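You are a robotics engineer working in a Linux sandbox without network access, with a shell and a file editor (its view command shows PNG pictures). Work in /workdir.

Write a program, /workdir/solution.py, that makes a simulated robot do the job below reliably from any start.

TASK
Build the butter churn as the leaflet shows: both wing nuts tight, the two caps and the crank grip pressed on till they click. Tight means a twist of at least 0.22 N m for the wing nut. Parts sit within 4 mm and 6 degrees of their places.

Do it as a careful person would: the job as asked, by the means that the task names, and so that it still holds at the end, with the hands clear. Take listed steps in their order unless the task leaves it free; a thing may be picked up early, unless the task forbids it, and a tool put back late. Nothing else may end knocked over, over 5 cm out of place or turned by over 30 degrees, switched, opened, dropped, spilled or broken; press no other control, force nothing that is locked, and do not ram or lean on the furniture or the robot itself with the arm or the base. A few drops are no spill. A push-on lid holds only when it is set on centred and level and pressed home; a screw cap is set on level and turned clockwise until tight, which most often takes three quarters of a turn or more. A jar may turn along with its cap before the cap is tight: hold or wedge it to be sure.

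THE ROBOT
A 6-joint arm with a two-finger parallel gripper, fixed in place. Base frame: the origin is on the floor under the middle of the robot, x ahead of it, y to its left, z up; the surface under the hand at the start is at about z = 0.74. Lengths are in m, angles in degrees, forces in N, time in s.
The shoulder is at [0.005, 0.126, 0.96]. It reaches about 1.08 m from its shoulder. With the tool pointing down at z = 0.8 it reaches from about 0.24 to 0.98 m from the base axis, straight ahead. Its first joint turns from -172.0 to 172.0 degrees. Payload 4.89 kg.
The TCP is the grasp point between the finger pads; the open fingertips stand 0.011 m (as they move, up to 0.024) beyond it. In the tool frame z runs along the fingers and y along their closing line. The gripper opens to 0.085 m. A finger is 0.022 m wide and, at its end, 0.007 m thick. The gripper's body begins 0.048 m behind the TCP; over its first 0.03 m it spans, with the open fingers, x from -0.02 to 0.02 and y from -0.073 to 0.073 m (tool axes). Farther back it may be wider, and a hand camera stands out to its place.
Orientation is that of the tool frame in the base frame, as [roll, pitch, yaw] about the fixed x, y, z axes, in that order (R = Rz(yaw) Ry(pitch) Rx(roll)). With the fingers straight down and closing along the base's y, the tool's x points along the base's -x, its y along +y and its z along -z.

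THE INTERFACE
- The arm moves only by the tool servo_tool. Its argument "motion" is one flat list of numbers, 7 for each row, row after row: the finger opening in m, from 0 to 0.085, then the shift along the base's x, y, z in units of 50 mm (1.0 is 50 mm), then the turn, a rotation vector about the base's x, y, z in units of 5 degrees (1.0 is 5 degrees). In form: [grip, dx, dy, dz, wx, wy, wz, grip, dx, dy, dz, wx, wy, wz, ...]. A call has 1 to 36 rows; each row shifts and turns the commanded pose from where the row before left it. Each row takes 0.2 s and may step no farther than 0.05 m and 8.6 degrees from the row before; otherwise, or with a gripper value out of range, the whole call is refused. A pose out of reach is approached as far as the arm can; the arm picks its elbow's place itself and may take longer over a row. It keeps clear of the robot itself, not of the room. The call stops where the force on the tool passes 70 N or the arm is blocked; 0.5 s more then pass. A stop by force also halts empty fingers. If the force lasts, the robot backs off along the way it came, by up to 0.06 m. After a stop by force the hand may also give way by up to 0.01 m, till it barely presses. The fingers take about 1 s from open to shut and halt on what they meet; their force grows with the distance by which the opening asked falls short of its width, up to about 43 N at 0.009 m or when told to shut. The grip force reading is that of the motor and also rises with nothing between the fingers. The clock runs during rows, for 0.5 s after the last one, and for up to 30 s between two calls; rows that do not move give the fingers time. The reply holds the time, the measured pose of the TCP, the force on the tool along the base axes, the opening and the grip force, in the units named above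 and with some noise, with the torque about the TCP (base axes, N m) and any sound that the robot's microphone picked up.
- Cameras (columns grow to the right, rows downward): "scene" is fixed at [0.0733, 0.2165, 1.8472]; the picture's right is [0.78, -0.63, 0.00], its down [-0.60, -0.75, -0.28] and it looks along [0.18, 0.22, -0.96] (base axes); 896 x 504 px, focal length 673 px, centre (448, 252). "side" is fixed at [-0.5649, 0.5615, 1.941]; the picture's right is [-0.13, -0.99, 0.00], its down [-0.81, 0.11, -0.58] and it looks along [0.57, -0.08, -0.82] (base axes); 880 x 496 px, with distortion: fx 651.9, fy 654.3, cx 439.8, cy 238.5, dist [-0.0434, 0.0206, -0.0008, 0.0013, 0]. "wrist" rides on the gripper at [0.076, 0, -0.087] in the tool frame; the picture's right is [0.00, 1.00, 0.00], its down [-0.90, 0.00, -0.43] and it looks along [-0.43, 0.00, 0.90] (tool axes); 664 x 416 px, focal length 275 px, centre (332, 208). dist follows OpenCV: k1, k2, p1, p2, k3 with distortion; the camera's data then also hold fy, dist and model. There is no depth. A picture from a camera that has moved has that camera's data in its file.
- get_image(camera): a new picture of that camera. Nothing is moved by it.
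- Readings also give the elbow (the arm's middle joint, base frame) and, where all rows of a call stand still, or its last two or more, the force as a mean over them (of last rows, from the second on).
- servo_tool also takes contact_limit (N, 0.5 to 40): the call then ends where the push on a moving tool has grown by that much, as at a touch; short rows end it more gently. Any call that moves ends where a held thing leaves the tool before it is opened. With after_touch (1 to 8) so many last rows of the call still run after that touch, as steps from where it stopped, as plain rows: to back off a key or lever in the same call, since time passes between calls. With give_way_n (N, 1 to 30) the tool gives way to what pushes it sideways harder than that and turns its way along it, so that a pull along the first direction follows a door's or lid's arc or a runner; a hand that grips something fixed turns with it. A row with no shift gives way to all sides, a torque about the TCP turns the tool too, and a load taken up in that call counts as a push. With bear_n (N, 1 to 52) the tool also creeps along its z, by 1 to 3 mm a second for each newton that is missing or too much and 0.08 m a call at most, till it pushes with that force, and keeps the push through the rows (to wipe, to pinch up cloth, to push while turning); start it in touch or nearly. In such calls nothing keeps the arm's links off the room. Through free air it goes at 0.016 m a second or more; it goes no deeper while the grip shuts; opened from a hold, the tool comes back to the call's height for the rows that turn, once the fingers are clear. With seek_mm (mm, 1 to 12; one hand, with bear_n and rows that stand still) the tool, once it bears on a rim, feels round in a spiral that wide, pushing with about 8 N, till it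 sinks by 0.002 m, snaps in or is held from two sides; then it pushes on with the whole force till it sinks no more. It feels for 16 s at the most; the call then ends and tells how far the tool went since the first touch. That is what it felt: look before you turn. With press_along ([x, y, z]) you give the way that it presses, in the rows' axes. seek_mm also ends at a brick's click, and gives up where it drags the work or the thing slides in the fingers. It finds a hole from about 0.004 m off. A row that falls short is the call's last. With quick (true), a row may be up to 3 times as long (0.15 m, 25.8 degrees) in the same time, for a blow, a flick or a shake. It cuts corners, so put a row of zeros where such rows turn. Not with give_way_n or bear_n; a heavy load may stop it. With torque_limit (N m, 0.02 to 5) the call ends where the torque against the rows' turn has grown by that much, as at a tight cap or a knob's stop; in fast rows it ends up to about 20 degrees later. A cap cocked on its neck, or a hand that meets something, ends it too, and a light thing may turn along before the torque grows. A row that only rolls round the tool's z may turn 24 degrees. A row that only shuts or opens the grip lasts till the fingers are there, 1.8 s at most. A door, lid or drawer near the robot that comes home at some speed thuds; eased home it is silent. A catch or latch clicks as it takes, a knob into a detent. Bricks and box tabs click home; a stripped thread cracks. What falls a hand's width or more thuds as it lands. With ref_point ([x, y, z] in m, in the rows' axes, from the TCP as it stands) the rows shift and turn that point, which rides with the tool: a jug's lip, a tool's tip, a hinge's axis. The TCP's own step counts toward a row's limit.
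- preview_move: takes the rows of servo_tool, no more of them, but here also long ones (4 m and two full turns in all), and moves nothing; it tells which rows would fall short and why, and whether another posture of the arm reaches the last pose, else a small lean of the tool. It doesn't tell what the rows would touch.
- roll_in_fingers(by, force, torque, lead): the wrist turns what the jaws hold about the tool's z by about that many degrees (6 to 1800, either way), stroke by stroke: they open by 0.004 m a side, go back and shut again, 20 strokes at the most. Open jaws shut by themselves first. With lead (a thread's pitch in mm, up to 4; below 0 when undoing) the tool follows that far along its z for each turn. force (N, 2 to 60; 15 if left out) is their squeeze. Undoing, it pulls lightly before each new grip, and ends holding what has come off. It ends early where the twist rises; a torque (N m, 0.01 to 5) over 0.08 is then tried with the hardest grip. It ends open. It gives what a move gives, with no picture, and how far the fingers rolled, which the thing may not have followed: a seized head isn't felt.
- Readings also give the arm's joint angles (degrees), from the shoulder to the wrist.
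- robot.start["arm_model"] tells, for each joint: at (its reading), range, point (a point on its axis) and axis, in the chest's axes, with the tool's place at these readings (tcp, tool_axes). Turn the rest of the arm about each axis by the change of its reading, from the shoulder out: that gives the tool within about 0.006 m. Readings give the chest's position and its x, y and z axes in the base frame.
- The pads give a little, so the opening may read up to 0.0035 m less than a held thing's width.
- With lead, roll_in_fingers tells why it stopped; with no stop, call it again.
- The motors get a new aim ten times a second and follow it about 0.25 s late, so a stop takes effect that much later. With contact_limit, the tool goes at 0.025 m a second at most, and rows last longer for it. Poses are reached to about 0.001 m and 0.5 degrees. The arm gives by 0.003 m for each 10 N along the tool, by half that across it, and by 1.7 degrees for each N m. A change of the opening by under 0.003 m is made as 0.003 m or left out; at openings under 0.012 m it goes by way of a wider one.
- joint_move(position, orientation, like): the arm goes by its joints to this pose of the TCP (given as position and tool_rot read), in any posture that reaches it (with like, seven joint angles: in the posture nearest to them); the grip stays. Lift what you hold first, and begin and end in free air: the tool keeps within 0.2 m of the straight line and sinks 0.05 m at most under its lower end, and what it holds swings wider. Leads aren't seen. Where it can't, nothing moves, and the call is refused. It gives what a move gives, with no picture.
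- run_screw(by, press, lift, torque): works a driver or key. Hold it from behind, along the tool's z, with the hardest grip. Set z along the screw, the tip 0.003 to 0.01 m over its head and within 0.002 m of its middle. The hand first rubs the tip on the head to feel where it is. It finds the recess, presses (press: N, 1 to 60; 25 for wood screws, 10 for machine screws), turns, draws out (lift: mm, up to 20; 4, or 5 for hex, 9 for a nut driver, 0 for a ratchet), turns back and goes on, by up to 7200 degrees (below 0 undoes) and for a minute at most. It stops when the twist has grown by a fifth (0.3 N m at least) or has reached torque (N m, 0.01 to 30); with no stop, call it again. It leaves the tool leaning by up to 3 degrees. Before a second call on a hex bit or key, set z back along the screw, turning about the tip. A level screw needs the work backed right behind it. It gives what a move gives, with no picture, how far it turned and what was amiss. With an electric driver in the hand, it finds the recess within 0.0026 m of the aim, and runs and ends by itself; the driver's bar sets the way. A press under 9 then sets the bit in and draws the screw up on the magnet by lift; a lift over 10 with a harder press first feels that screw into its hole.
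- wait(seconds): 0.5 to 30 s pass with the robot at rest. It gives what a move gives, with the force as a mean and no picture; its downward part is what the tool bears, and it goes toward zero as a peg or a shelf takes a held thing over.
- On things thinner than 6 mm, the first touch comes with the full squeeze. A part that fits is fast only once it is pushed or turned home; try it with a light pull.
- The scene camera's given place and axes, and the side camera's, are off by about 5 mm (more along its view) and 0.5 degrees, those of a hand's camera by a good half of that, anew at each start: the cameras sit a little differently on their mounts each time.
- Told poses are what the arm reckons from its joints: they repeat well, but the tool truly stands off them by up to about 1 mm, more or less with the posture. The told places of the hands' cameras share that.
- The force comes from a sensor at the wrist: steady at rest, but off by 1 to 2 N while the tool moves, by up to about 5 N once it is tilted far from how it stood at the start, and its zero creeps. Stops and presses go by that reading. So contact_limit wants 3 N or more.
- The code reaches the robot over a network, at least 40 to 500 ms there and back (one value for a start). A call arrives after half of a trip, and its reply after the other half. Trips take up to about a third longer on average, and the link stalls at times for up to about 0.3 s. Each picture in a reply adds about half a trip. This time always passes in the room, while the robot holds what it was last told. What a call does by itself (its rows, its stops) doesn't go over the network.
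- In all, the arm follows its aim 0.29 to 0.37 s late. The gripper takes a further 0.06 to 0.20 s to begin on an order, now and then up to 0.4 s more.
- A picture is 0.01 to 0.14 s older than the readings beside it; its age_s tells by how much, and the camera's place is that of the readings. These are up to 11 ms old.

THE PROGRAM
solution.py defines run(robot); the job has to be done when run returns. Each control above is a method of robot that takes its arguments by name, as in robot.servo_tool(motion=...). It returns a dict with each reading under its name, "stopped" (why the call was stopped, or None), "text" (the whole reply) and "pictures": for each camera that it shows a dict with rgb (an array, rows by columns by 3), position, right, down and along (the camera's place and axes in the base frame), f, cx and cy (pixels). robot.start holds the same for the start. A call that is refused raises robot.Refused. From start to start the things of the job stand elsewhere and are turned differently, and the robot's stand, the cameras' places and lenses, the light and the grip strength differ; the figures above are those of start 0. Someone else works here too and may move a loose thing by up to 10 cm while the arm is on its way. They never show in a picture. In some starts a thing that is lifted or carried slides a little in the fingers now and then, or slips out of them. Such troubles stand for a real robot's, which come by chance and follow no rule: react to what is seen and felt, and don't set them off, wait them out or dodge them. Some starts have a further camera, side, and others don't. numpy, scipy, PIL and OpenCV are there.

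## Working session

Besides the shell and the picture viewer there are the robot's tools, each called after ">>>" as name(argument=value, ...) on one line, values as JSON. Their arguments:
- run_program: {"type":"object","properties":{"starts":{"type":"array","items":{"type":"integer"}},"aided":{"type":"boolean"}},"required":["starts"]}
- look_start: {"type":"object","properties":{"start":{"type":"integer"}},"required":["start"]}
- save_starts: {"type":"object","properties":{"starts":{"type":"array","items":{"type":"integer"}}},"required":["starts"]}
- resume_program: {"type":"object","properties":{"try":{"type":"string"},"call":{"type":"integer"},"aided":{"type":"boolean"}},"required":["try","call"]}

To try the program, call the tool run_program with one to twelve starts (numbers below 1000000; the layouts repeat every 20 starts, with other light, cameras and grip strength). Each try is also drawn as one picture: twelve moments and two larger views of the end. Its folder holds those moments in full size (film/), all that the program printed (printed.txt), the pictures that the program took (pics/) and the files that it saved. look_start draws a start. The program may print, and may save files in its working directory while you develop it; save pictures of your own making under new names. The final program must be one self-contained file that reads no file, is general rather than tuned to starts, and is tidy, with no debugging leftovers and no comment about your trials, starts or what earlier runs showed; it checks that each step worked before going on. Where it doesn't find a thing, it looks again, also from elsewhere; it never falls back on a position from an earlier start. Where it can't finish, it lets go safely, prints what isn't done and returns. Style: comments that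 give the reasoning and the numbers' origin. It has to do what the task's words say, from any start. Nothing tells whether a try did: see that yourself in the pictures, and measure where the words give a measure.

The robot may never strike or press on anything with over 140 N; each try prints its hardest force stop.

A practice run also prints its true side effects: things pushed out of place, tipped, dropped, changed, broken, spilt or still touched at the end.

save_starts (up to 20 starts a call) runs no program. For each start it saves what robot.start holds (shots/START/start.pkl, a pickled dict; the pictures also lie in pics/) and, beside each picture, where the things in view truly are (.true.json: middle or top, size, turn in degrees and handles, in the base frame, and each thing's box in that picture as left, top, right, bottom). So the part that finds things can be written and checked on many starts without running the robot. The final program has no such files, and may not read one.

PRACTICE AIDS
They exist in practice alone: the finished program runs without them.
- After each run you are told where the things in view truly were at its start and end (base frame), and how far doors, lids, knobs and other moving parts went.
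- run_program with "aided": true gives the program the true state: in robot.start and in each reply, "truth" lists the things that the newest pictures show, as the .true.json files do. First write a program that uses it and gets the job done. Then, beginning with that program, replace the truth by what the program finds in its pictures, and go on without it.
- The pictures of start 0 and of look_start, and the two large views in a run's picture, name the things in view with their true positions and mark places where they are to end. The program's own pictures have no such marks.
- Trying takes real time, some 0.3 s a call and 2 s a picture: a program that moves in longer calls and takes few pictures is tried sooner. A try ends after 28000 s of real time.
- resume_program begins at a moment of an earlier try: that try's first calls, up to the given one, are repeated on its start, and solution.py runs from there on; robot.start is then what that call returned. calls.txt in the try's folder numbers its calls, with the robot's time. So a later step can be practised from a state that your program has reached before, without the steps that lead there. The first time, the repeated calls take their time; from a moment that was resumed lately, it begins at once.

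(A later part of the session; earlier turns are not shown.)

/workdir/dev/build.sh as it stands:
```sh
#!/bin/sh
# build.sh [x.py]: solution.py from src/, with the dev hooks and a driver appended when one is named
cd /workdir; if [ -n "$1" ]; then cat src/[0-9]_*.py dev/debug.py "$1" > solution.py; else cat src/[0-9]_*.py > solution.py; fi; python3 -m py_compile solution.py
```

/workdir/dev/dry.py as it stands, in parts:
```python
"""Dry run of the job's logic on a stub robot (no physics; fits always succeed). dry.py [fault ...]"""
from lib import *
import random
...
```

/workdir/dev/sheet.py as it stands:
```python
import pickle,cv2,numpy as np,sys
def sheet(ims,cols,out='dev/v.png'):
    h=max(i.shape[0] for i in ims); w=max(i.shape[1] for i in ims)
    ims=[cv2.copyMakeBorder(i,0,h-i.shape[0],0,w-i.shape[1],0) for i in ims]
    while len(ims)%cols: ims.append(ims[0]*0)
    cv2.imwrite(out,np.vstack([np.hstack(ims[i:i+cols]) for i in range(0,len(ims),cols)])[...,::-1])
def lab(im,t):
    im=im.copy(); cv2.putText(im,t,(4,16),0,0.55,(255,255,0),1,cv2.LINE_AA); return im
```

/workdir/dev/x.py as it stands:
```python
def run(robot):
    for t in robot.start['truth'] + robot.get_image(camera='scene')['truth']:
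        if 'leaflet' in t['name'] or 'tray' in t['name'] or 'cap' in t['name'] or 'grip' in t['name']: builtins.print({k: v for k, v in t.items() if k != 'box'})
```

```bash
cd /workdir && cat src/1_geometry.py src/2_shapes.py dev/debug.py dev/full.py dev/ed.py
```

```text
"""Builds the butter churn of the leaflet, guided by the wrist camera and the wrist's force sensor.

Every part is modelled as a stack of flat slabs. A part is found by matching the model's outline and
colour to pictures from above, and measured by fitting the model's edges to closer pictures. It is
measured again in the fingers, brought onto its seat under a force limit, and looked at once more
after the hand has let go.

Lengths are in mm, angles in degrees, forces in N. A pose is a 4 x 4 matrix. The "hand" frame is the
tool frame turned upright: origin at the TCP, z up along the fingers, y along their closing line and
x the way the wrist camera looks (the hand's "heading").
"""
from copy import copy

import cv2
import numpy as np
from numpy.linalg import inv, norm
from scipy.spatial.transform import Rotation


class Trouble(Exception):
    """A step did not work; the message says how."""


# ---------------------------------------------------------------------------------------- geometry

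def frame(place=(0, 0, 0), turn=(0, 0, 0)):
    """The pose with this origin and this rotation vector."""
    pose = np.eye(4)
    pose[:3, :3] = Rotation.from_rotvec(turn, degrees=True).as_matrix()
    pose[:3, 3] = place
    return pose


def at(x=0.0, y=0.0, z=0.0, yaw=0.0):
    return frame((x, y, z), (0, 0, yaw))


def apply(pose, points):
    return np.asarray(points, float) @ pose[:3, :3].T + pose[:3, 3]


def turn_of(pose):
    return Rotation.from_matrix(pose[:3, :3]).as_rotvec(degrees=True)


def yaw_of(pose):
    return np.degrees(np.arctan2(pose[1, 0] - pose[0, 1], pose[0, 0] + pose[1, 1]))


def tilt_of(pose):
    return np.degrees(np.arccos(min(pose[2, 2], 1.0)))


def level(pose):
    return at(*pose[:3, 3], yaw_of(pose))


def wrap(angle, period=360.0):
    return (angle + period / 2) % period - period / 2


def bearing(point):
    return np.degrees(np.arctan2(point[1], point[0]))


def towards(angle):
    return np.array([np.cos(np.radians(angle)), np.sin(np.radians(angle))])

# ------------------------------------------------------------------------------------------ shapes

def circle(radius, x=0.0, y=0.0):
    return np.array([x, y]) + radius * towards(np.arange(0, 360, 360 / 72)).T


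def box(width, length, x=0.0, y=0.0):
    return np.array([x, y]) + np.array([[1, 1], [-1, 1], [-1, -1], [1, -1]]) * [width / 2, length / 2]


def diamond(side):
    return side / np.sqrt(2) * towards(np.arange(0, 360, 90)).T


def star(count, flank, root=()):
    """Outline of `count` teeth, one on the x axis. `flank`: (radius, width) of a tooth, root to tip."""
    tooth = [(r, -w / 2) for r, w in flank] + [(r, w / 2) for r, w in flank[::-1]] + list(root)
    tooth = np.c_[tooth, np.zeros(len(tooth))]
    return np.vstack([apply(at(yaw=360 * i / count), tooth)[:, :2] for i in range(count)])


class Slab:
    """An upright prism from `bottom` to `top`, with a counter-clockwise outline and through holes."""
    CELL = 0.25     # of the map of distances to the outline; finer than a pixel at the closest view
    MARGIN = 12.0   # of that map round the outline

    def __init__(self, bottom, top, outline, *holes, colour=None):
        self.bottom, self.top, self.colour = bottom, top, colour
        self.loops = [outline] + [hole[::-1] for hole in holes]
        self.corner = outline.min(0) - self.MARGIN
        columns, rows = ((np.ptp(outline, axis=0) + 2 * self.MARGIN) / self.CELL).astype(int)
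        solid = np.zeros((rows, columns), np.uint8)
        cv2.fillPoly(solid, [np.int32((loop - self.corner) / self.CELL * 16) for loop in self.loops], 1, shift=4)
        self.distances = self.CELL * (cv2.distanceTransform(1 - solid, cv2.DIST_L2, 5)
                                      - cv2.distanceTransform(solid, cv2.DIST_L2, 5))
        self.rim, self.tangents = (np.vstack(part) for part in zip(*map(self._sample, self.loops)))

    @staticmethod
    def _sample(loop):
        """Evenly spread points of a loop (1.2 mm apart, fewer on long loops) and its direction there."""
        sides = np.roll(loop, -1, 0) - loop
        lengths = norm(sides, axis=1)
        ends = np.cumsum(lengths)
        count = int(np.clip(ends[-1] / 1.2, 16, 200 if len(loop) < 100 else 400))
        along = (np.arange(count) + 0.5) * ends[-1] / count
        side = np.searchsorted(ends, along)
        tangents = sides[side] / lengths[side, None]
        return loop[side] + tangents * (along - ends[side] + lengths[side])[:, None], tangents

    def distance(self, points):
        """How far points lie outside the cross-section (negative inside), at most about MARGIN."""
        cell = np.rint((points[..., :2] - self.corner) / self.CELL).astype(int)
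        rows, columns = self.distances.shape
        return self.distances[np.clip(cell[..., 1], 0, rows - 1), np.clip(cell[..., 0], 0, columns - 1)]

    def edges(self, eye):
        """Points, directions and weights of the edges that face `eye`."""
        flat = np.c_[self.tangents, np.zeros(len(self.rim))]
        outward = np.c_[flat[:, 1], -flat[:, 0]]
        facing = np.sum(outward * (eye[:2] - self.rim), 1) > 0
        # Contact shadows blur a lower rim, so it counts for less.
        found = [(np.c_[self.rim, np.full(len(flat), self.top)], flat, 1.0),
                 (np.c_[self.rim, np.full(len(flat), self.bottom)][facing], flat[facing], 0.4)]
        count = min(int((self.top - self.bottom - 1) / 1.5), 40)
        heights = np.linspace(self.bottom, self.top, count + 2)[1:-1]
        # Upright edges show where the outline turns away from the eye; on teeth they are too crowded.
        outline = self.loops[0]
        sides = np.roll(outline, -1, 0) - outline
        facing = np.sum(np.c_[sides[:, 1], -sides[:, 0]] * (eye[:2] - outline), 1) > 0
        turning = outline[facing != np.roll(facing, 1)]
        if len(turning) <= 4:
            found += [(np.c_[np.tile(xy, (count, 1)), heights], np.tile([0, 0, 1.0], (count, 1)), 1.0)
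                      for xy in turning]
        return [(points, directions, np.full(len(points), weight)) for points, directions, weight in found]

    def hides(self, points, eye, slack):
        """Which points are hidden from `eye` by this slab, grown by `slack`."""
        rise = eye[2] - points[:, 2]
        enter = np.clip((self.bottom - slack - points[:, 2]) / rise, 0, 1)
        leave = np.clip((self.top + slack - points[:, 2]) / rise, 0, 1)
        hidden = np.zeros(len(points), bool)
        near = leave > enter
        if near.any():
            rays = (eye - points[near])[:, :2]
            longest = (norm(rays, axis=1) * (leave - enter)[near]).max()
            steps = np.linspace(0, 1, int(longest / np.clip(-self.distances.min(), 0.7, 3)) + 2)
            share = enter[near, None] + (leave - enter)[near, None] * steps
            hidden[near] = self.distance(points[near, None, :2] + share[..., None] * rays[:, None]).min(1) < slack
        return hidden


class Shape:
    """A part, its origin in the middle of its underside. It looks the same after a turn by `period`."""

    def __init__(self, name, period, *slabs):
        self.name, self.period, self.slabs = name, period, slabs
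        self.height = max(slab.top for slab in slabs)
        self.radius = max(norm(slab.loops[0], axis=1).max() for slab in slabs)

    def hides(self, points, eye, slack):
        return np.any([slab.hides(points, eye, slack) for slab in self.slabs], 0)

    def edges(self, eye):
        """Points, directions and weights of the edges that can be seen from `eye`."""
        points, directions, weights = (np.concatenate(part) for part in
                                       zip(*(edge for slab in self.slabs for edge in slab.edges(eye))))
        seen = ~self.hides(points, eye, -0.4)   # shrunk, or an edge would be hidden by its own slab
        return points[seen], directions[seen], weights[seen]

    def clearance(self, points):
        """How far points stay from the part, at most about Slab.MARGIN."""
        return np.min([np.maximum(slab.distance(points), points[:, 2] - slab.top) for slab in self.slabs], 0)


# Sizes as measured with the wrist camera; colours (RGB) as it sees the top faces in neutral light.
GREEN, WOOD, BRASS, CREAM = (70, 97, 78), (178, 152, 110), (180, 150, 72), (208, 210, 187)
RED, BLACK, STEEL, YELLOW, BROWN = (163, 65, 55), (49, 50, 49), (160, 165, 162), (198, 165, 60), (104, 73, 53)
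ROUND = 0.0          # the period of a part that looks the same at any turn
POST_X = 85.0        # the stand's posts, and the bridge's end holes, from the middle
AXLE_Y = -52.5       # the crank wheel's axle on the bridge
CRANK_Y = -25.9      # the crank pin on the wheel

STAND = Shape("stand", 180,
              Slab(0, 23.3, box(228.7, 154.4), colour=GREEN),
              Slab(24, 36, circle(55.5), circle(52.5)),
              *(Slab(bottom, top, circle(radius, x)) for x in (-POST_X, POST_X)
                for bottom, top, radius in ((24, 152.5, 6.8), (152.5, 156, 14.7), (156, 179.5, 3.9))))
SEAT = Shape("rubber seat", ROUND, Slab(0, 5, circle(50.1), circle(35.7), colour=BLACK))
POT = Shape("pot", ROUND,
            Slab(19, 105, circle(58), circle(56.9)), Slab(0, 8, circle(49.7)),
            Slab(8, 17.3, circle(9), circle(3.8), colour=(175, 170, 150)))
SHAFT = Shape("shaft", 90,
              Slab(0, 18, circle(3.5)), Slab(18, 21.2, circle(8.55), colour=(185, 190, 187)),
              Slab(21.2, 164, diamond(8)), Slab(164, 170.7, circle(3.9)), Slab(170.7, 173, circle(2.3)))
DASHER = Shape("dasher", 180,
               Slab(0, 11.5, star(6, [(11.7, 5.3), (35.5, 5.3)]), circle(8), colour=WOOD),
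               Slab(0, 20, circle(12), diamond(8), colour=WOOD))
SPACER = Shape("spacer", ROUND, Slab(0, 20, circle(10.85), circle(5.8), colour=(97, 77, 64)))
LID = Shape("splash lid", ROUND,
            Slab(6, 9, circle(60), circle(8), colour=CREAM),
            Slab(0, 21.3, circle(13.4), circle(6.9)))
BRIDGE = Shape("bridge", 360,
               Slab(0, 12, np.array([[101.75, 15.85], [-101.75, 15.85], [-101.75, -15.85], [-14.9, -15.85],
                                     [-14.9, -66.4], [14.9, -66.4], [14.9, -15.85], [101.75, -15.85]]),
                    circle(8.73), circle(4.5, POST_X), circle(4.5, -POST_X), colour=GREEN),
               Slab(12, 40, circle(4.9, 0, AXLE_Y)), Slab(40, 50, circle(3.9, 0, AXLE_Y)))
WASHER = Shape("thrust washer", ROUND, Slab(0, 4, circle(13), circle(5.2), colour=CREAM))
BUSH = Shape("flanged bush", ROUND,
             Slab(0, 8, circle(7.9), circle(5.9)), Slab(8, 12, circle(11.65), circle(5.9), colour=BRASS))
NUT = Shape("wing nut", 180,
            Slab(0, 11, circle(8.2), circle(3.9), colour=STEEL),
            Slab(4, 17.6, box(9, 3.6, 11.8)), Slab(4, 17.6, box(9, 3.6, -11.8)))
GEAR = Shape("small gear", 90,
             Slab(0, 12, star(12, [(11.7, 4.3), (14.4, 3.7), (17.2, 1.6)]), circle(7), colour=BRASS),
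             Slab(12, 23.6, circle(9.7), diamond(8.13), colour=BRASS))
WHEEL = Shape("crank wheel", 360,
              Slab(0, 12, star(30, [(34.1, 4.1), (36, 4.0), (39.6, 1.9)]), circle(7), colour=RED),
              Slab(12, 23.7, circle(12.45), circle(4.95), colour=RED),
              Slab(12, 34.3, circle(3.6, 0, CRANK_Y)))
AXLE_CAP = Shape("black cap", ROUND, Slab(0, 12.7, circle(10.8), colour=BLACK), Slab(12.7, 15, circle(8.9), colour=BLACK))
SHAFT_CAP = Shape("yellow cap", ROUND, Slab(0, 12.7, circle(8.45), colour=YELLOW), Slab(12.7, 15, circle(6.5), colour=YELLOW))
GRIP = Shape("crank grip", ROUND, Slab(0, 40, circle(9.3), colour=BROWN), Slab(40, 42.3, circle(7.4), colour=BROWN))


# ======================================================================= development hooks only
import pickle, os, time, traceback, sys
np.set_printoptions(precision=2, suppress=True, linewidth=170)
SHAPES = {s.name: s for s in [STAND, *KIT]}
LOG = open('log.txt', 'w'); CROPS = []; VIEWS = []
import builtins
def log(*a): builtins.print(*a, file=LOG, flush=True)
def six(T): return np.r_[T[:3, 3], turn_of(inv(level(T)) @ T)[:2], yaw_of(T)]
class Proxy:
    def __init__(s, r, n): s.r, s.n, s.start, s.Refused = r, n, r.start, r.Refused
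    def __getattr__(s, name):
        def f(**k):
            s.n += 1; r = getattr(s.r, name)(**k)
            lim = {a: b for a, b in k.items() if a != 'motion'}
            if name != 'get_image':
                extra = [l.replace('the force on the tool changed by as much as was asked; the commanded pose now lies on the row\'s line, as far along as the tool got', 'TOUCH') for l in r['text'].split('\n') if l.split(':')[0] not in KNOWN]
                m = [l for l in r['text'].split('\n') if l.startswith('mean force')]
                if lim and lim!={'contact_limit':8} or extra or r['stopped'] or VERBOSE: log(f'   #{s.n}', name[:5], lim, np.array(r['position']) * 1000, 'yaw', round(wrap(r['tool_rot'][2] + 180), 1), 'F', m[0][12:] if m else r['ft_force'], 'T', r['ft_torque'], 'w', round(r['gripper_width'] * 1000, 1), r['gripper_force'], extra or '')
            return r
        return f
KNOWN = {'stops so far', 'mean force', 'clock', 'position', 'tool_rot', 'ft_force', 'ft_torque', 'gripper_width', 'gripper_force', 'joint angles', 'elbow', "joints allow a turn about the tool's z of", 'chest position', 'chest axes'}
VERBOSE = False
def logged(inner):
    def f(shape, pose, views, spread, others=(), **k):
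        out, share = inner(shape, pose, views, spread, others, **k)
        fr = sys._getframe(1); who = fr.f_code.co_name
        if who == '<genexpr>': who = 'proud'
        if who == 'measure': who = fr.f_back.f_code.co_name
        if who not in ('identify', 'best_fit', '<listcomp>', '<lambda>'):
            pose = pose[0] if isinstance(pose, list) else pose
            v = views[-1]; ref = inv(v.hand) if who == 'check_hold' else np.eye(4); d = six(ref @ out) - six(ref @ pose); d[5] = wrap(d[5])
            log(f'  {len(CROPS)} {who} {shape.name} v{[getattr(x, "n", -1) for x in views]} {share:.2f}', six(ref @ out), 'd', d)
            CROPS.append((v.n, shape.name, out, [(o.shape.name, o.pose.copy()) for o in others], share, pose))
        return out, share
    return f
fit = logged(fit); best_fit = logged(best_fit)
_feel = Arm.feel
def feel(self, goal, limit):
    short = _feel(self, goal, limit); log(f'   short {sys._getframe(1).f_code.co_name} {short:.1f}', (self.pose - goal)[:2, 3]); return short
Arm.feel = feel
_print = builtins.print
def print(*a, **k):
    if 'file' not in k: log('!!', *a)
    _print(*a, **k)
_look = Arm.look
def look(self):
    r = self.robot; got = []
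    class Tap:
        def get_image(s, **k): got.append(r.get_image(**k)); return got[0]
    self.robot = Tap()
    try: v = _look(self)
    finally: self.robot = r
    v.n = len(VIEWS); VIEWS.append((got[0]['pictures']['wrist'], v.hand, v.opening)); return v
Arm.look = look
def save(job, tag):
    a = job.arm
    pickle.dump(dict(n=a.robot.n, things=[(t.shape.name, t.pose, t.built) for t in job.things], held=job.things.index(job.held) if job.held else None,
                     rest={k: v for k, v in job.__dict__.items() if k not in ('arm', 'things', 'held')}, arm={k: v for k, v in a.__dict__.items() if k != 'robot'}), open(f'state_{tag}.pkl', 'wb'))
    log(f'== {tag} call {a.robot.n} real {time.time() - T0:.0f} sim', a.text.split('\n')[0], 'clicks', a.clicks)
def load(robot, path):
    S = pickle.load(open(path, 'rb')); job = Job(Proxy(robot, S['n'])); job.arm.__dict__.update(S['arm']); job.__dict__.update(S['rest'])
    for n, p, b in S['things']: job.things.append(Thing(SHAPES[n], p)); job.things[-1].built = b
    job.held = None if S['held'] is None else job.things[S['held']]
    return job
T0 = time.time()
def finish(job):
    pickle.dump((VIEWS, CROPS, job.arm.mount), open('views.pkl', 'wb'))

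_carry = Job.carry_out
def carry(self, step):
    save(self, str(STEPS.index(step))); log('#####', step.shape.name); _carry(self, step)
Job.carry_out = carry
JOBS = []
_init = Job.__init__
def init(self, robot): _init(self, robot); JOBS.append(self)
Job.__init__ = init
_run = run
def guarded(f):
    try: f()
    except Exception: traceback.print_exc(file=LOG); builtins.print(traceback.format_exc()[-300:])
    save(JOBS[-1], 'end'); finish(JOBS[-1])
def run(robot): guarded(lambda: _run(Proxy(robot, 0)))
def resume(robot, folder, first, last=17):
    job = load(robot, f'/workdir/runs/{folder}/state_{first}.pkl')
    def f():
        for step in STEPS[first:last]: job.carry_out(step)
        job.withdraw()
    guarded(f)
def sub(f,a,b,n=1):
    p='/workdir/src/'+f if '/' not in f else f
    import glob; p=glob.glob(p+'*')[0]; s=open(p).read(); assert s.count(a)>=1,(f,a); assert n==0 or s.count(a)==n,(f,a,s.count(a)); open(p,'w').write(s.replace(a,b))
def between(f,a,b,new):
    import glob; p=glob.glob('/workdir/src/'+f+'*')[0]; s=open(p).read(); i=s.index(a); j=s.index(b,i+1) if b else len(s); open(p,'w').write(s[:i]+new+s[j:])
```

```bash
cd /workdir && cat src/3_vision.py
```

```text
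# ------------------------------------------------------------------------------------------ vision

TOOL = frame(turn=(0, 180, 0))   # the tool frame in the hand frame
OPEN = 85.0

# The wrist camera in the hand frame, by its drawing; its axes are the picture's right, down and along.
MOUNT = TOOL @ frame((76.33, 0, -86.66), (0, -25.43, 0)) @ at(yaw=90)

# Straight stretches of the fully open hand's outline as this camera sees it, in the tool frame (the
# -y finger; the other is its mirror image). Measured once from the gripper's pictures.
HAND_OUTLINE = np.array([
    [[-11.18, -42.82, 6.05], [-11.17, -42.76, -24.79]], [[11.15, -48.00, 7.07], [10.99, -42.67, 6.98]],
    [[6.78, -42.31, 9.77], [-4.19, -42.42, 10.03]], [[16.67, -30.80, -47.96], [16.68, -24.24, -55.63]],
    [[10.19, -14.32, -48.92], [10.18, -8.79, -48.92]], [[12.00, -72.96, -48.76], [11.93, -73.98, -41.30]],
    [[7.35, -65.65, -33.60], [7.30, -61.41, -31.96]], [[7.01, -56.03, -22.05], [7.04, -56.02, -12.91]],
    [[10.17, -6.60, -49.27], [10.14, -1.29, -50.67]]])


def finger_length(opening):
    """How far the fingertips stand below the TCP: they swing on links as the hand shuts."""
    return float(np.interp(opening, [0, 20, 30, 45, 60, 85], [23.8, 23.9, 23.3, 21.7, 18.9, 11.0]))


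def hand_blocks(opening):
    """The pads, the links behind them and the palm as boxes (low corner, high corner) in the hand frame."""
    tip, half = -finger_length(opening), opening / 2
    blocks = [((-20, -45, 48), (20, 45, 80))]
    for low, high in (((-11, half, tip), (11, half + 7.5, tip + 38)),
                      ((-11, half + 3, tip + 19), (11, half + 15, tip + 38)),
                      ((-14, half, tip + 38), (14, half + 31, 60))):
        blocks += [(low, high), ((low[0], -high[1], low[2]), (high[0], -low[1], high[2]))]
    return np.array(blocks, float)


def sample(image, pixels):
    """The image's values at any array of pixel positions."""
    flat = pixels.reshape(-1, pixels.shape[-2], 2).astype(np.float32)
    values = cv2.remap(image, flat, None, cv2.INTER_LINEAR, borderMode=cv2.BORDER_REPLICATE)
    return values.reshape(*pixels.shape[:-1], -1)


class View:
    """A wrist picture with the pose of the hand that took it."""

    def __init__(self, picture, hand, mount, opening):
        self.image = cv2.GaussianBlur(picture["rgb"].astype(np.float32), (0, 0), 0.7)
        self.focal = picture["f"]
        self.centre = np.array([picture["cx"], picture["cy"]]) - 0.5
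        self.hand, self.mount, self.opening = hand, mount, opening
        self.free = np.zeros(self.image.shape[:2], np.uint8)
        self.free[3:-3, 3:-3] = 1
        for low, high in hand_blocks(opening):
            corners = np.stack(np.meshgrid(*np.c_[low - 0.7, high + 0.7]), -1).reshape(-1, 3)
            cv2.fillConvexPoly(self.free, cv2.convexHull(np.int32(self.project(apply(hand, corners)))), 0)

    @property
    def camera(self):
        return self.hand @ self.mount

    @property
    def eye(self):
        return self.camera[:3, 3]

    def project(self, points):
        local = apply(inv(self.camera), points)
        return local[..., :2] / np.maximum(local[..., 2:], 1.0) * self.focal + self.centre

    def shows(self, pixels):
        """Which pixels lie in the picture and are not covered by the hand."""
        rows, columns = self.free.shape
        pixels = np.rint(pixels).astype(int)
        return self.free[np.clip(pixels[..., 1], 0, rows - 1), np.clip(pixels[..., 0], 0, columns - 1)] > 0

    def normals(self, points, directions):
        """Pixels of edge points, and the unit normals of their edges in the picture."""
        pixels = self.project(points)
        along = self.project(points + 0.1 * directions) - pixels
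        along /= norm(along, axis=1, keepdims=True) + 1e-9
        return pixels, np.c_[along[:, 1], -along[:, 0]]

    def find_edges(self, pixels, normals, reach):
        """Offset and strength of the strongest edge within about `reach` pixels along each normal."""
        steps = np.arange(-reach - 1, reach + 1.01, 0.5)
        line = pixels[:, None] + normals[:, None] * steps[:, None]
        beside = np.c_[-normals[:, 1], normals[:, 0]][:, None] * 0.7
        profile = sum(sample(self.image, line + k * beside) for k in (-1, 0, 1)) / 3
        slope = norm(profile[:, 2:] - profile[:, :-2], axis=2)
        before, here, after, steps = slope[:, :-2], slope[:, 1:-1], slope[:, 2:], steps[2:-2]
        peaks = here * (here >= before) * (here >= after)
        best = np.arange(len(pixels)), np.argmax(peaks * np.exp(-0.5 * (steps / (0.8 * reach)) ** 2), 1)
        bend = np.minimum(before[best] - 2 * here[best] + after[best], -1e-6)
        return steps[best[1]] + np.clip(0.25 * (before[best] - after[best]) / bend, -0.5, 0.5), peaks[best]


def visible_edges(shape, pose, view, others):
    """The shape's edges (points, directions, weights; base frame) that the view shows past `others`."""
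    points, directions, weights = shape.edges(apply(inv(pose), view.eye))
    points, directions = apply(pose, points), directions @ pose[:3, :3].T
    seen = view.shows(view.project(points))
    for other in others:
        if norm(other.pose[:2, 3] - pose[:2, 3]) < other.shape.radius + shape.radius + 150 and seen.any():
            into = inv(other.pose)
            seen[seen] = ~other.shape.hides(apply(into, points[seen]), apply(into, view.eye), 0.3)
    return points[seen], directions[seen], weights[seen]


def fit(shape, pose, views, spread, others=(), pivot=None, reaches=(5, 3, 2, 2)):
    """Moves `pose` until the shape's edges lie on those in the views.

    `spread` is how far it is thought to be off: along and about the axes of `pivot` (by default its own).
    Returns the pose and the share of the model's edges that the pictures confirm.
    """
    pivot = pose if pivot is None else pivot
    local, step, share = inv(pivot) @ pose, np.zeros(6), 0.0
    prior = 1 / (np.array(spread, float) + 1e-4) ** 2

    def posed(step):
        return pivot @ frame(step[:3], step[3:]) @ local

    for reach in reaches:
        pose, rows = posed(step), []
        for view in views:
            points, directions, weights = visible_edges(shape, pose, view, others)
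            if len(points):
                pixels, normals = view.normals(points, directions)
                offsets, strengths = view.find_edges(pixels, normals, reach)
                own = apply(inv(pose), points)
                slopes = [np.sum((view.project(apply(posed(step + 0.01 * axis), own)) - pixels) * normals, 1) / 0.01
                          for axis in np.eye(6)]
                rows.append(np.c_[np.transpose(slopes), offsets, strengths, weights])
        if not rows:
            return pose, 0.0
        rows = np.vstack(rows)
        slopes, (offsets, strengths, weights) = rows[:, :6], rows[:, 6:].T
        # Picture grain makes slopes of up to 3 grey levels a pixel; from 20 on an edge is as good as any.
        trust = weights * np.clip((strengths - 2) / 18, 0, 1)
        change = np.zeros(6)
        for width in np.geomspace(reach, max(0.3, reach / 8), 5):
            # An edge is good to 0.25 pixel, but neighbours err alike: hence 0.7 pixel for each point.
            weighted = slopes.T * trust / (1 + ((offsets - slopes @ change) / width) ** 2) / 0.7 ** 2
            change = np.linalg.solve(weighted @ slopes + np.diag(prior), weighted @ offsets - prior * step)
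        step = step + change
        confirmed = np.clip((strengths - 2) / 4, 0, 1) * np.exp(-0.5 * ((offsets - slopes @ change) / 0.6) ** 2)
        share = np.sum(weights * confirmed) / (np.sum(weights) + 5)
    return posed(step), share


def calibrate(views):
    """The camera's true mount, from where it sees the open hand; it sits some mm off its drawing."""
    # Most views show the light table behind the dark hand, so a high percentile gives a clean outline.
    grey = np.percentile([view.image.mean(2) for view in views], 70, axis=0).astype(np.float32)
    ends = apply(TOOL, np.vstack([HAND_OUTLINE, HAND_OUTLINE[:, ::-1] * [1, -1, 1]]))
    points = (ends[:, :1] + (ends[:, 1:] - ends[:, :1]) * np.linspace(0, 1, 10)[:, None]).reshape(-1, 3)
    directions = np.repeat(ends[:, 1] - ends[:, 0], 10, 0) / 10
    probe = copy(views[0])
    probe.hand = np.eye(4)
    # Unknown are the mount's shift and turn, and how far blur shifts a dark-to-light edge, in pixels.
    prior = 1 / np.array([1.7, 1.7, 3.6, 0.2, 0.2, 0.2, 0.3]) ** 2

    def seen_with(step):
        probe.mount = MOUNT @ frame(step[:3], step[3:6])
        return probe.normals(points, directions)

    def rises(pixels, normals, span):
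        return np.maximum(sample(grey, pixels + normals * span / 2) - sample(grey, pixels - normals * span / 2), 0)[..., 0]

    def refine(step):
        for reach in (6, 4, 3, 2, 2):
            pixels, normals = seen_with(step)
            slopes = np.c_[np.transpose([np.sum((seen_with(step + 0.01 * axis)[0] - pixels) * normals, 1) / 0.01
                                         for axis in np.eye(7)[:6]]), np.ones(len(points))]
            steps = np.arange(-reach, reach + 0.01, 0.25)
            rise = rises(pixels[:, None] + normals[:, None] * steps[:, None], normals[:, None], 1)
            peak = steps[np.argmax(rise * np.exp(-0.5 * (steps / reach) ** 2), 1)]
            around = rise ** 2 * (abs(steps - peak[:, None]) <= 1.5)
            offsets = around @ steps / (around.sum(1) + 1e-9) - step[6]
            trust = np.clip(rise.max(1) / 8, 0, 1) * np.all(abs(pixels - probe.centre) < probe.centre - 4, 1)
            change = np.zeros(7)
            for width in np.geomspace(reach, max(0.2, reach / 8), 6):
                weighted = slopes.T * trust / (1 + ((offsets - slopes @ change) / width) ** 2) / 0.25 ** 2
                change = np.linalg.solve(weighted @ slopes + np.diag(prior), weighted @ offsets - prior * step)
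            step = step + change
        return trust @ np.exp(-0.5 * ((offsets - slopes @ change) / 0.3) ** 2), step

    # A mm is 4 pixels on the hand's near parts, more than a fit can bridge. So a grid of shifts comes first.
    shifts = np.stack(np.meshgrid(*(np.arange(-most, most + 0.1, 1.2) for most in (7.2, 7.2, 13.2, 0, 0, 0, 0))), -1).reshape(-1, 7)
    contrast = [np.minimum(rises(*seen_with(shift), 8), 25).sum() for shift in shifts]
    _, step = max((refine(shift) for shift in shifts[np.argsort(contrast)[-8:]]), key=lambda result: result[0])
    return MOUNT @ frame(step[:3], step[3:6])


def likeness(colours, colour):
    """0 to 1: how well colours match a given one. Lamps change brightness far more than they change hue."""
    ratio = np.log((colours + 10) / (np.array(colour, np.float32) + 10))
    brightness = ratio.mean(-1, keepdims=True)
    return np.exp(-0.5 * ((brightness[..., 0] / 0.5) ** 2 + (norm(ratio - brightness, axis=-1) / 0.2) ** 2))


def colour_match(shape, pose, views):
    """How well the shape's top faces have their colours, in the view where they match best."""
    matches = []
    for view in views:
        eye, found = apply(inv(pose), view.eye), []
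        for slab in (slab for slab in shape.slabs if slab.colour):
            inward = np.c_[-slab.tangents[:, 1], slab.tangents[:, 0]] * min(-0.8 * slab.distances.min(), 3)
            points = np.c_[slab.rim + inward, np.full(len(inward), slab.top)]
            pixels = view.project(apply(pose, points[~shape.hides(points, eye, -0.4)]))
            found += list(likeness(sample(view.image, pixels), slab.colour)[view.shows(pixels)]) if len(pixels) else []
        matches += [np.median(found)] if found else []
    return max(matches, default=0.0) if any(slab.colour for slab in shape.slabs) else 1.0


def grain(image):
    """The direction of an image's edges as (cos, sin) of twice its angle, fading where they are faint."""
    image = cv2.GaussianBlur(image, (0, 0), 0.6).reshape(*image.shape[:2], -1)
    down, right = np.gradient(image, axis=(0, 1))
    scale = np.sum(right ** 2 + down ** 2, 2) + 5.0 ** 2
    return np.sum(right ** 2 - down ** 2, 2) / scale, np.sum(2 * right * down, 2) / scale


def scan(shape, view, base, centre, half, count):
    """The likeliest poses of the shape standing at height `base`, within `half` of `centre` in x and y.

    The picture is redrawn as seen from straight above, once for each slab's height, and matched against
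    the slabs' outlines and colours at every place and turn.
    """
    pixel = (view.eye[2] - base) / view.focal
    cell = max(pixel, min(shape.radius / 14, 3.0))
    reach = int(shape.radius / cell) + 3
    line = np.arange(-int(half / cell) - reach, int(half / cell) + reach + 1) * cell
    grid = np.stack(np.meshgrid(centre[0] + line, centre[1] + line, [0.0]), -1)[:, :, 0]
    patch = np.stack(np.meshgrid(*[np.arange(-reach, reach + 1) * cell] * 2, [0.0]), -1)[:, :, 0]
    image = cv2.GaussianBlur(view.image, (0, 0), 0.4 * cell / pixel)
    layers = []
    for slab in shape.slabs:
        if base + slab.top < view.eye[2] - 40:
            pixels = view.project(grid + [0, 0, base + slab.top])
            colours, shown = sample(image, pixels), view.shows(pixels).astype(np.float32)
            layers.append((slab, [part * shown for part in grain(colours)],
                           slab.colour and likeness(colours, slab.colour) * shown))

    def match(field, template):
        return cv2.filter2D(field, -1, np.float32(template), borderType=cv2.BORDER_CONSTANT)

    turns = max(1, int(np.ceil(np.radians(shape.period) * shape.radius / (3 * cell))))
    scores = []
    for yaw in np.arange(turns) * shape.period / turns:
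        own = apply(at(yaw=-yaw), patch)
        edges, edge_total, tint, tint_total = 0, 0, 0, 0
        for slab, directions, tints in layers:
            inside = np.clip(0.5 - slab.distance(own) / cell, 0, 1)
            bare = np.all([other.distance(own) > -1 for other in shape.slabs if other.top > slab.top], 0)
            for field, template in zip(directions, grain(np.float32(20 * inside))):
                edges, edge_total = edges + match(field, template * bare), edge_total + np.sum((template * bare) ** 2)
            if slab.colour:
                tint, tint_total = tint + match(tints, inside * bare), tint_total + np.sum(inside * bare)
        scores.append(edges / edge_total * (tint / tint_total if tint_total else 1))
    best, poses = np.max(scores, 0), []
    for _ in range(count):
        row, column = np.unravel_index(np.argmax(best), best.shape)
        turn = np.argmax([score[row, column] for score in scores])
        poses.append(at(*grid[row, column, :2], base, turn * shape.period / turns))
        best[norm(grid - grid[row, column], axis=2) < min(shape.radius, 25)] = -1
    return poses
```

```bash
cd /workdir/dev && sed -i 's|^from lib import \*|exec(open("/workdir/dev/lib.py").read())|' dry.py && timeout 500 python3 dry.py 0 0 2>&1 | tail -20; timeout 300 python3 dry.py 1 0.1 2>&1 | tail -30
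```

```text
The flanged bush was not felt to go home.
The churn is built.
339 moves 4 s
The rubber seat: it is not in the fingers.
The dasher: a move was cut short (the held thing left the tool).
The bridge: a move was cut short (the held thing left the tool).
The thrust washer: a move was cut short (the held thing left the tool).
The flanged bush was not felt to go home.
The crank grip: a move was cut short (the held thing left the tool).
The churn is built.
364 moves 5 s
```

```bash
cd /workdir && dev/build.sh dev/full.py
```

```text
(no output)
```

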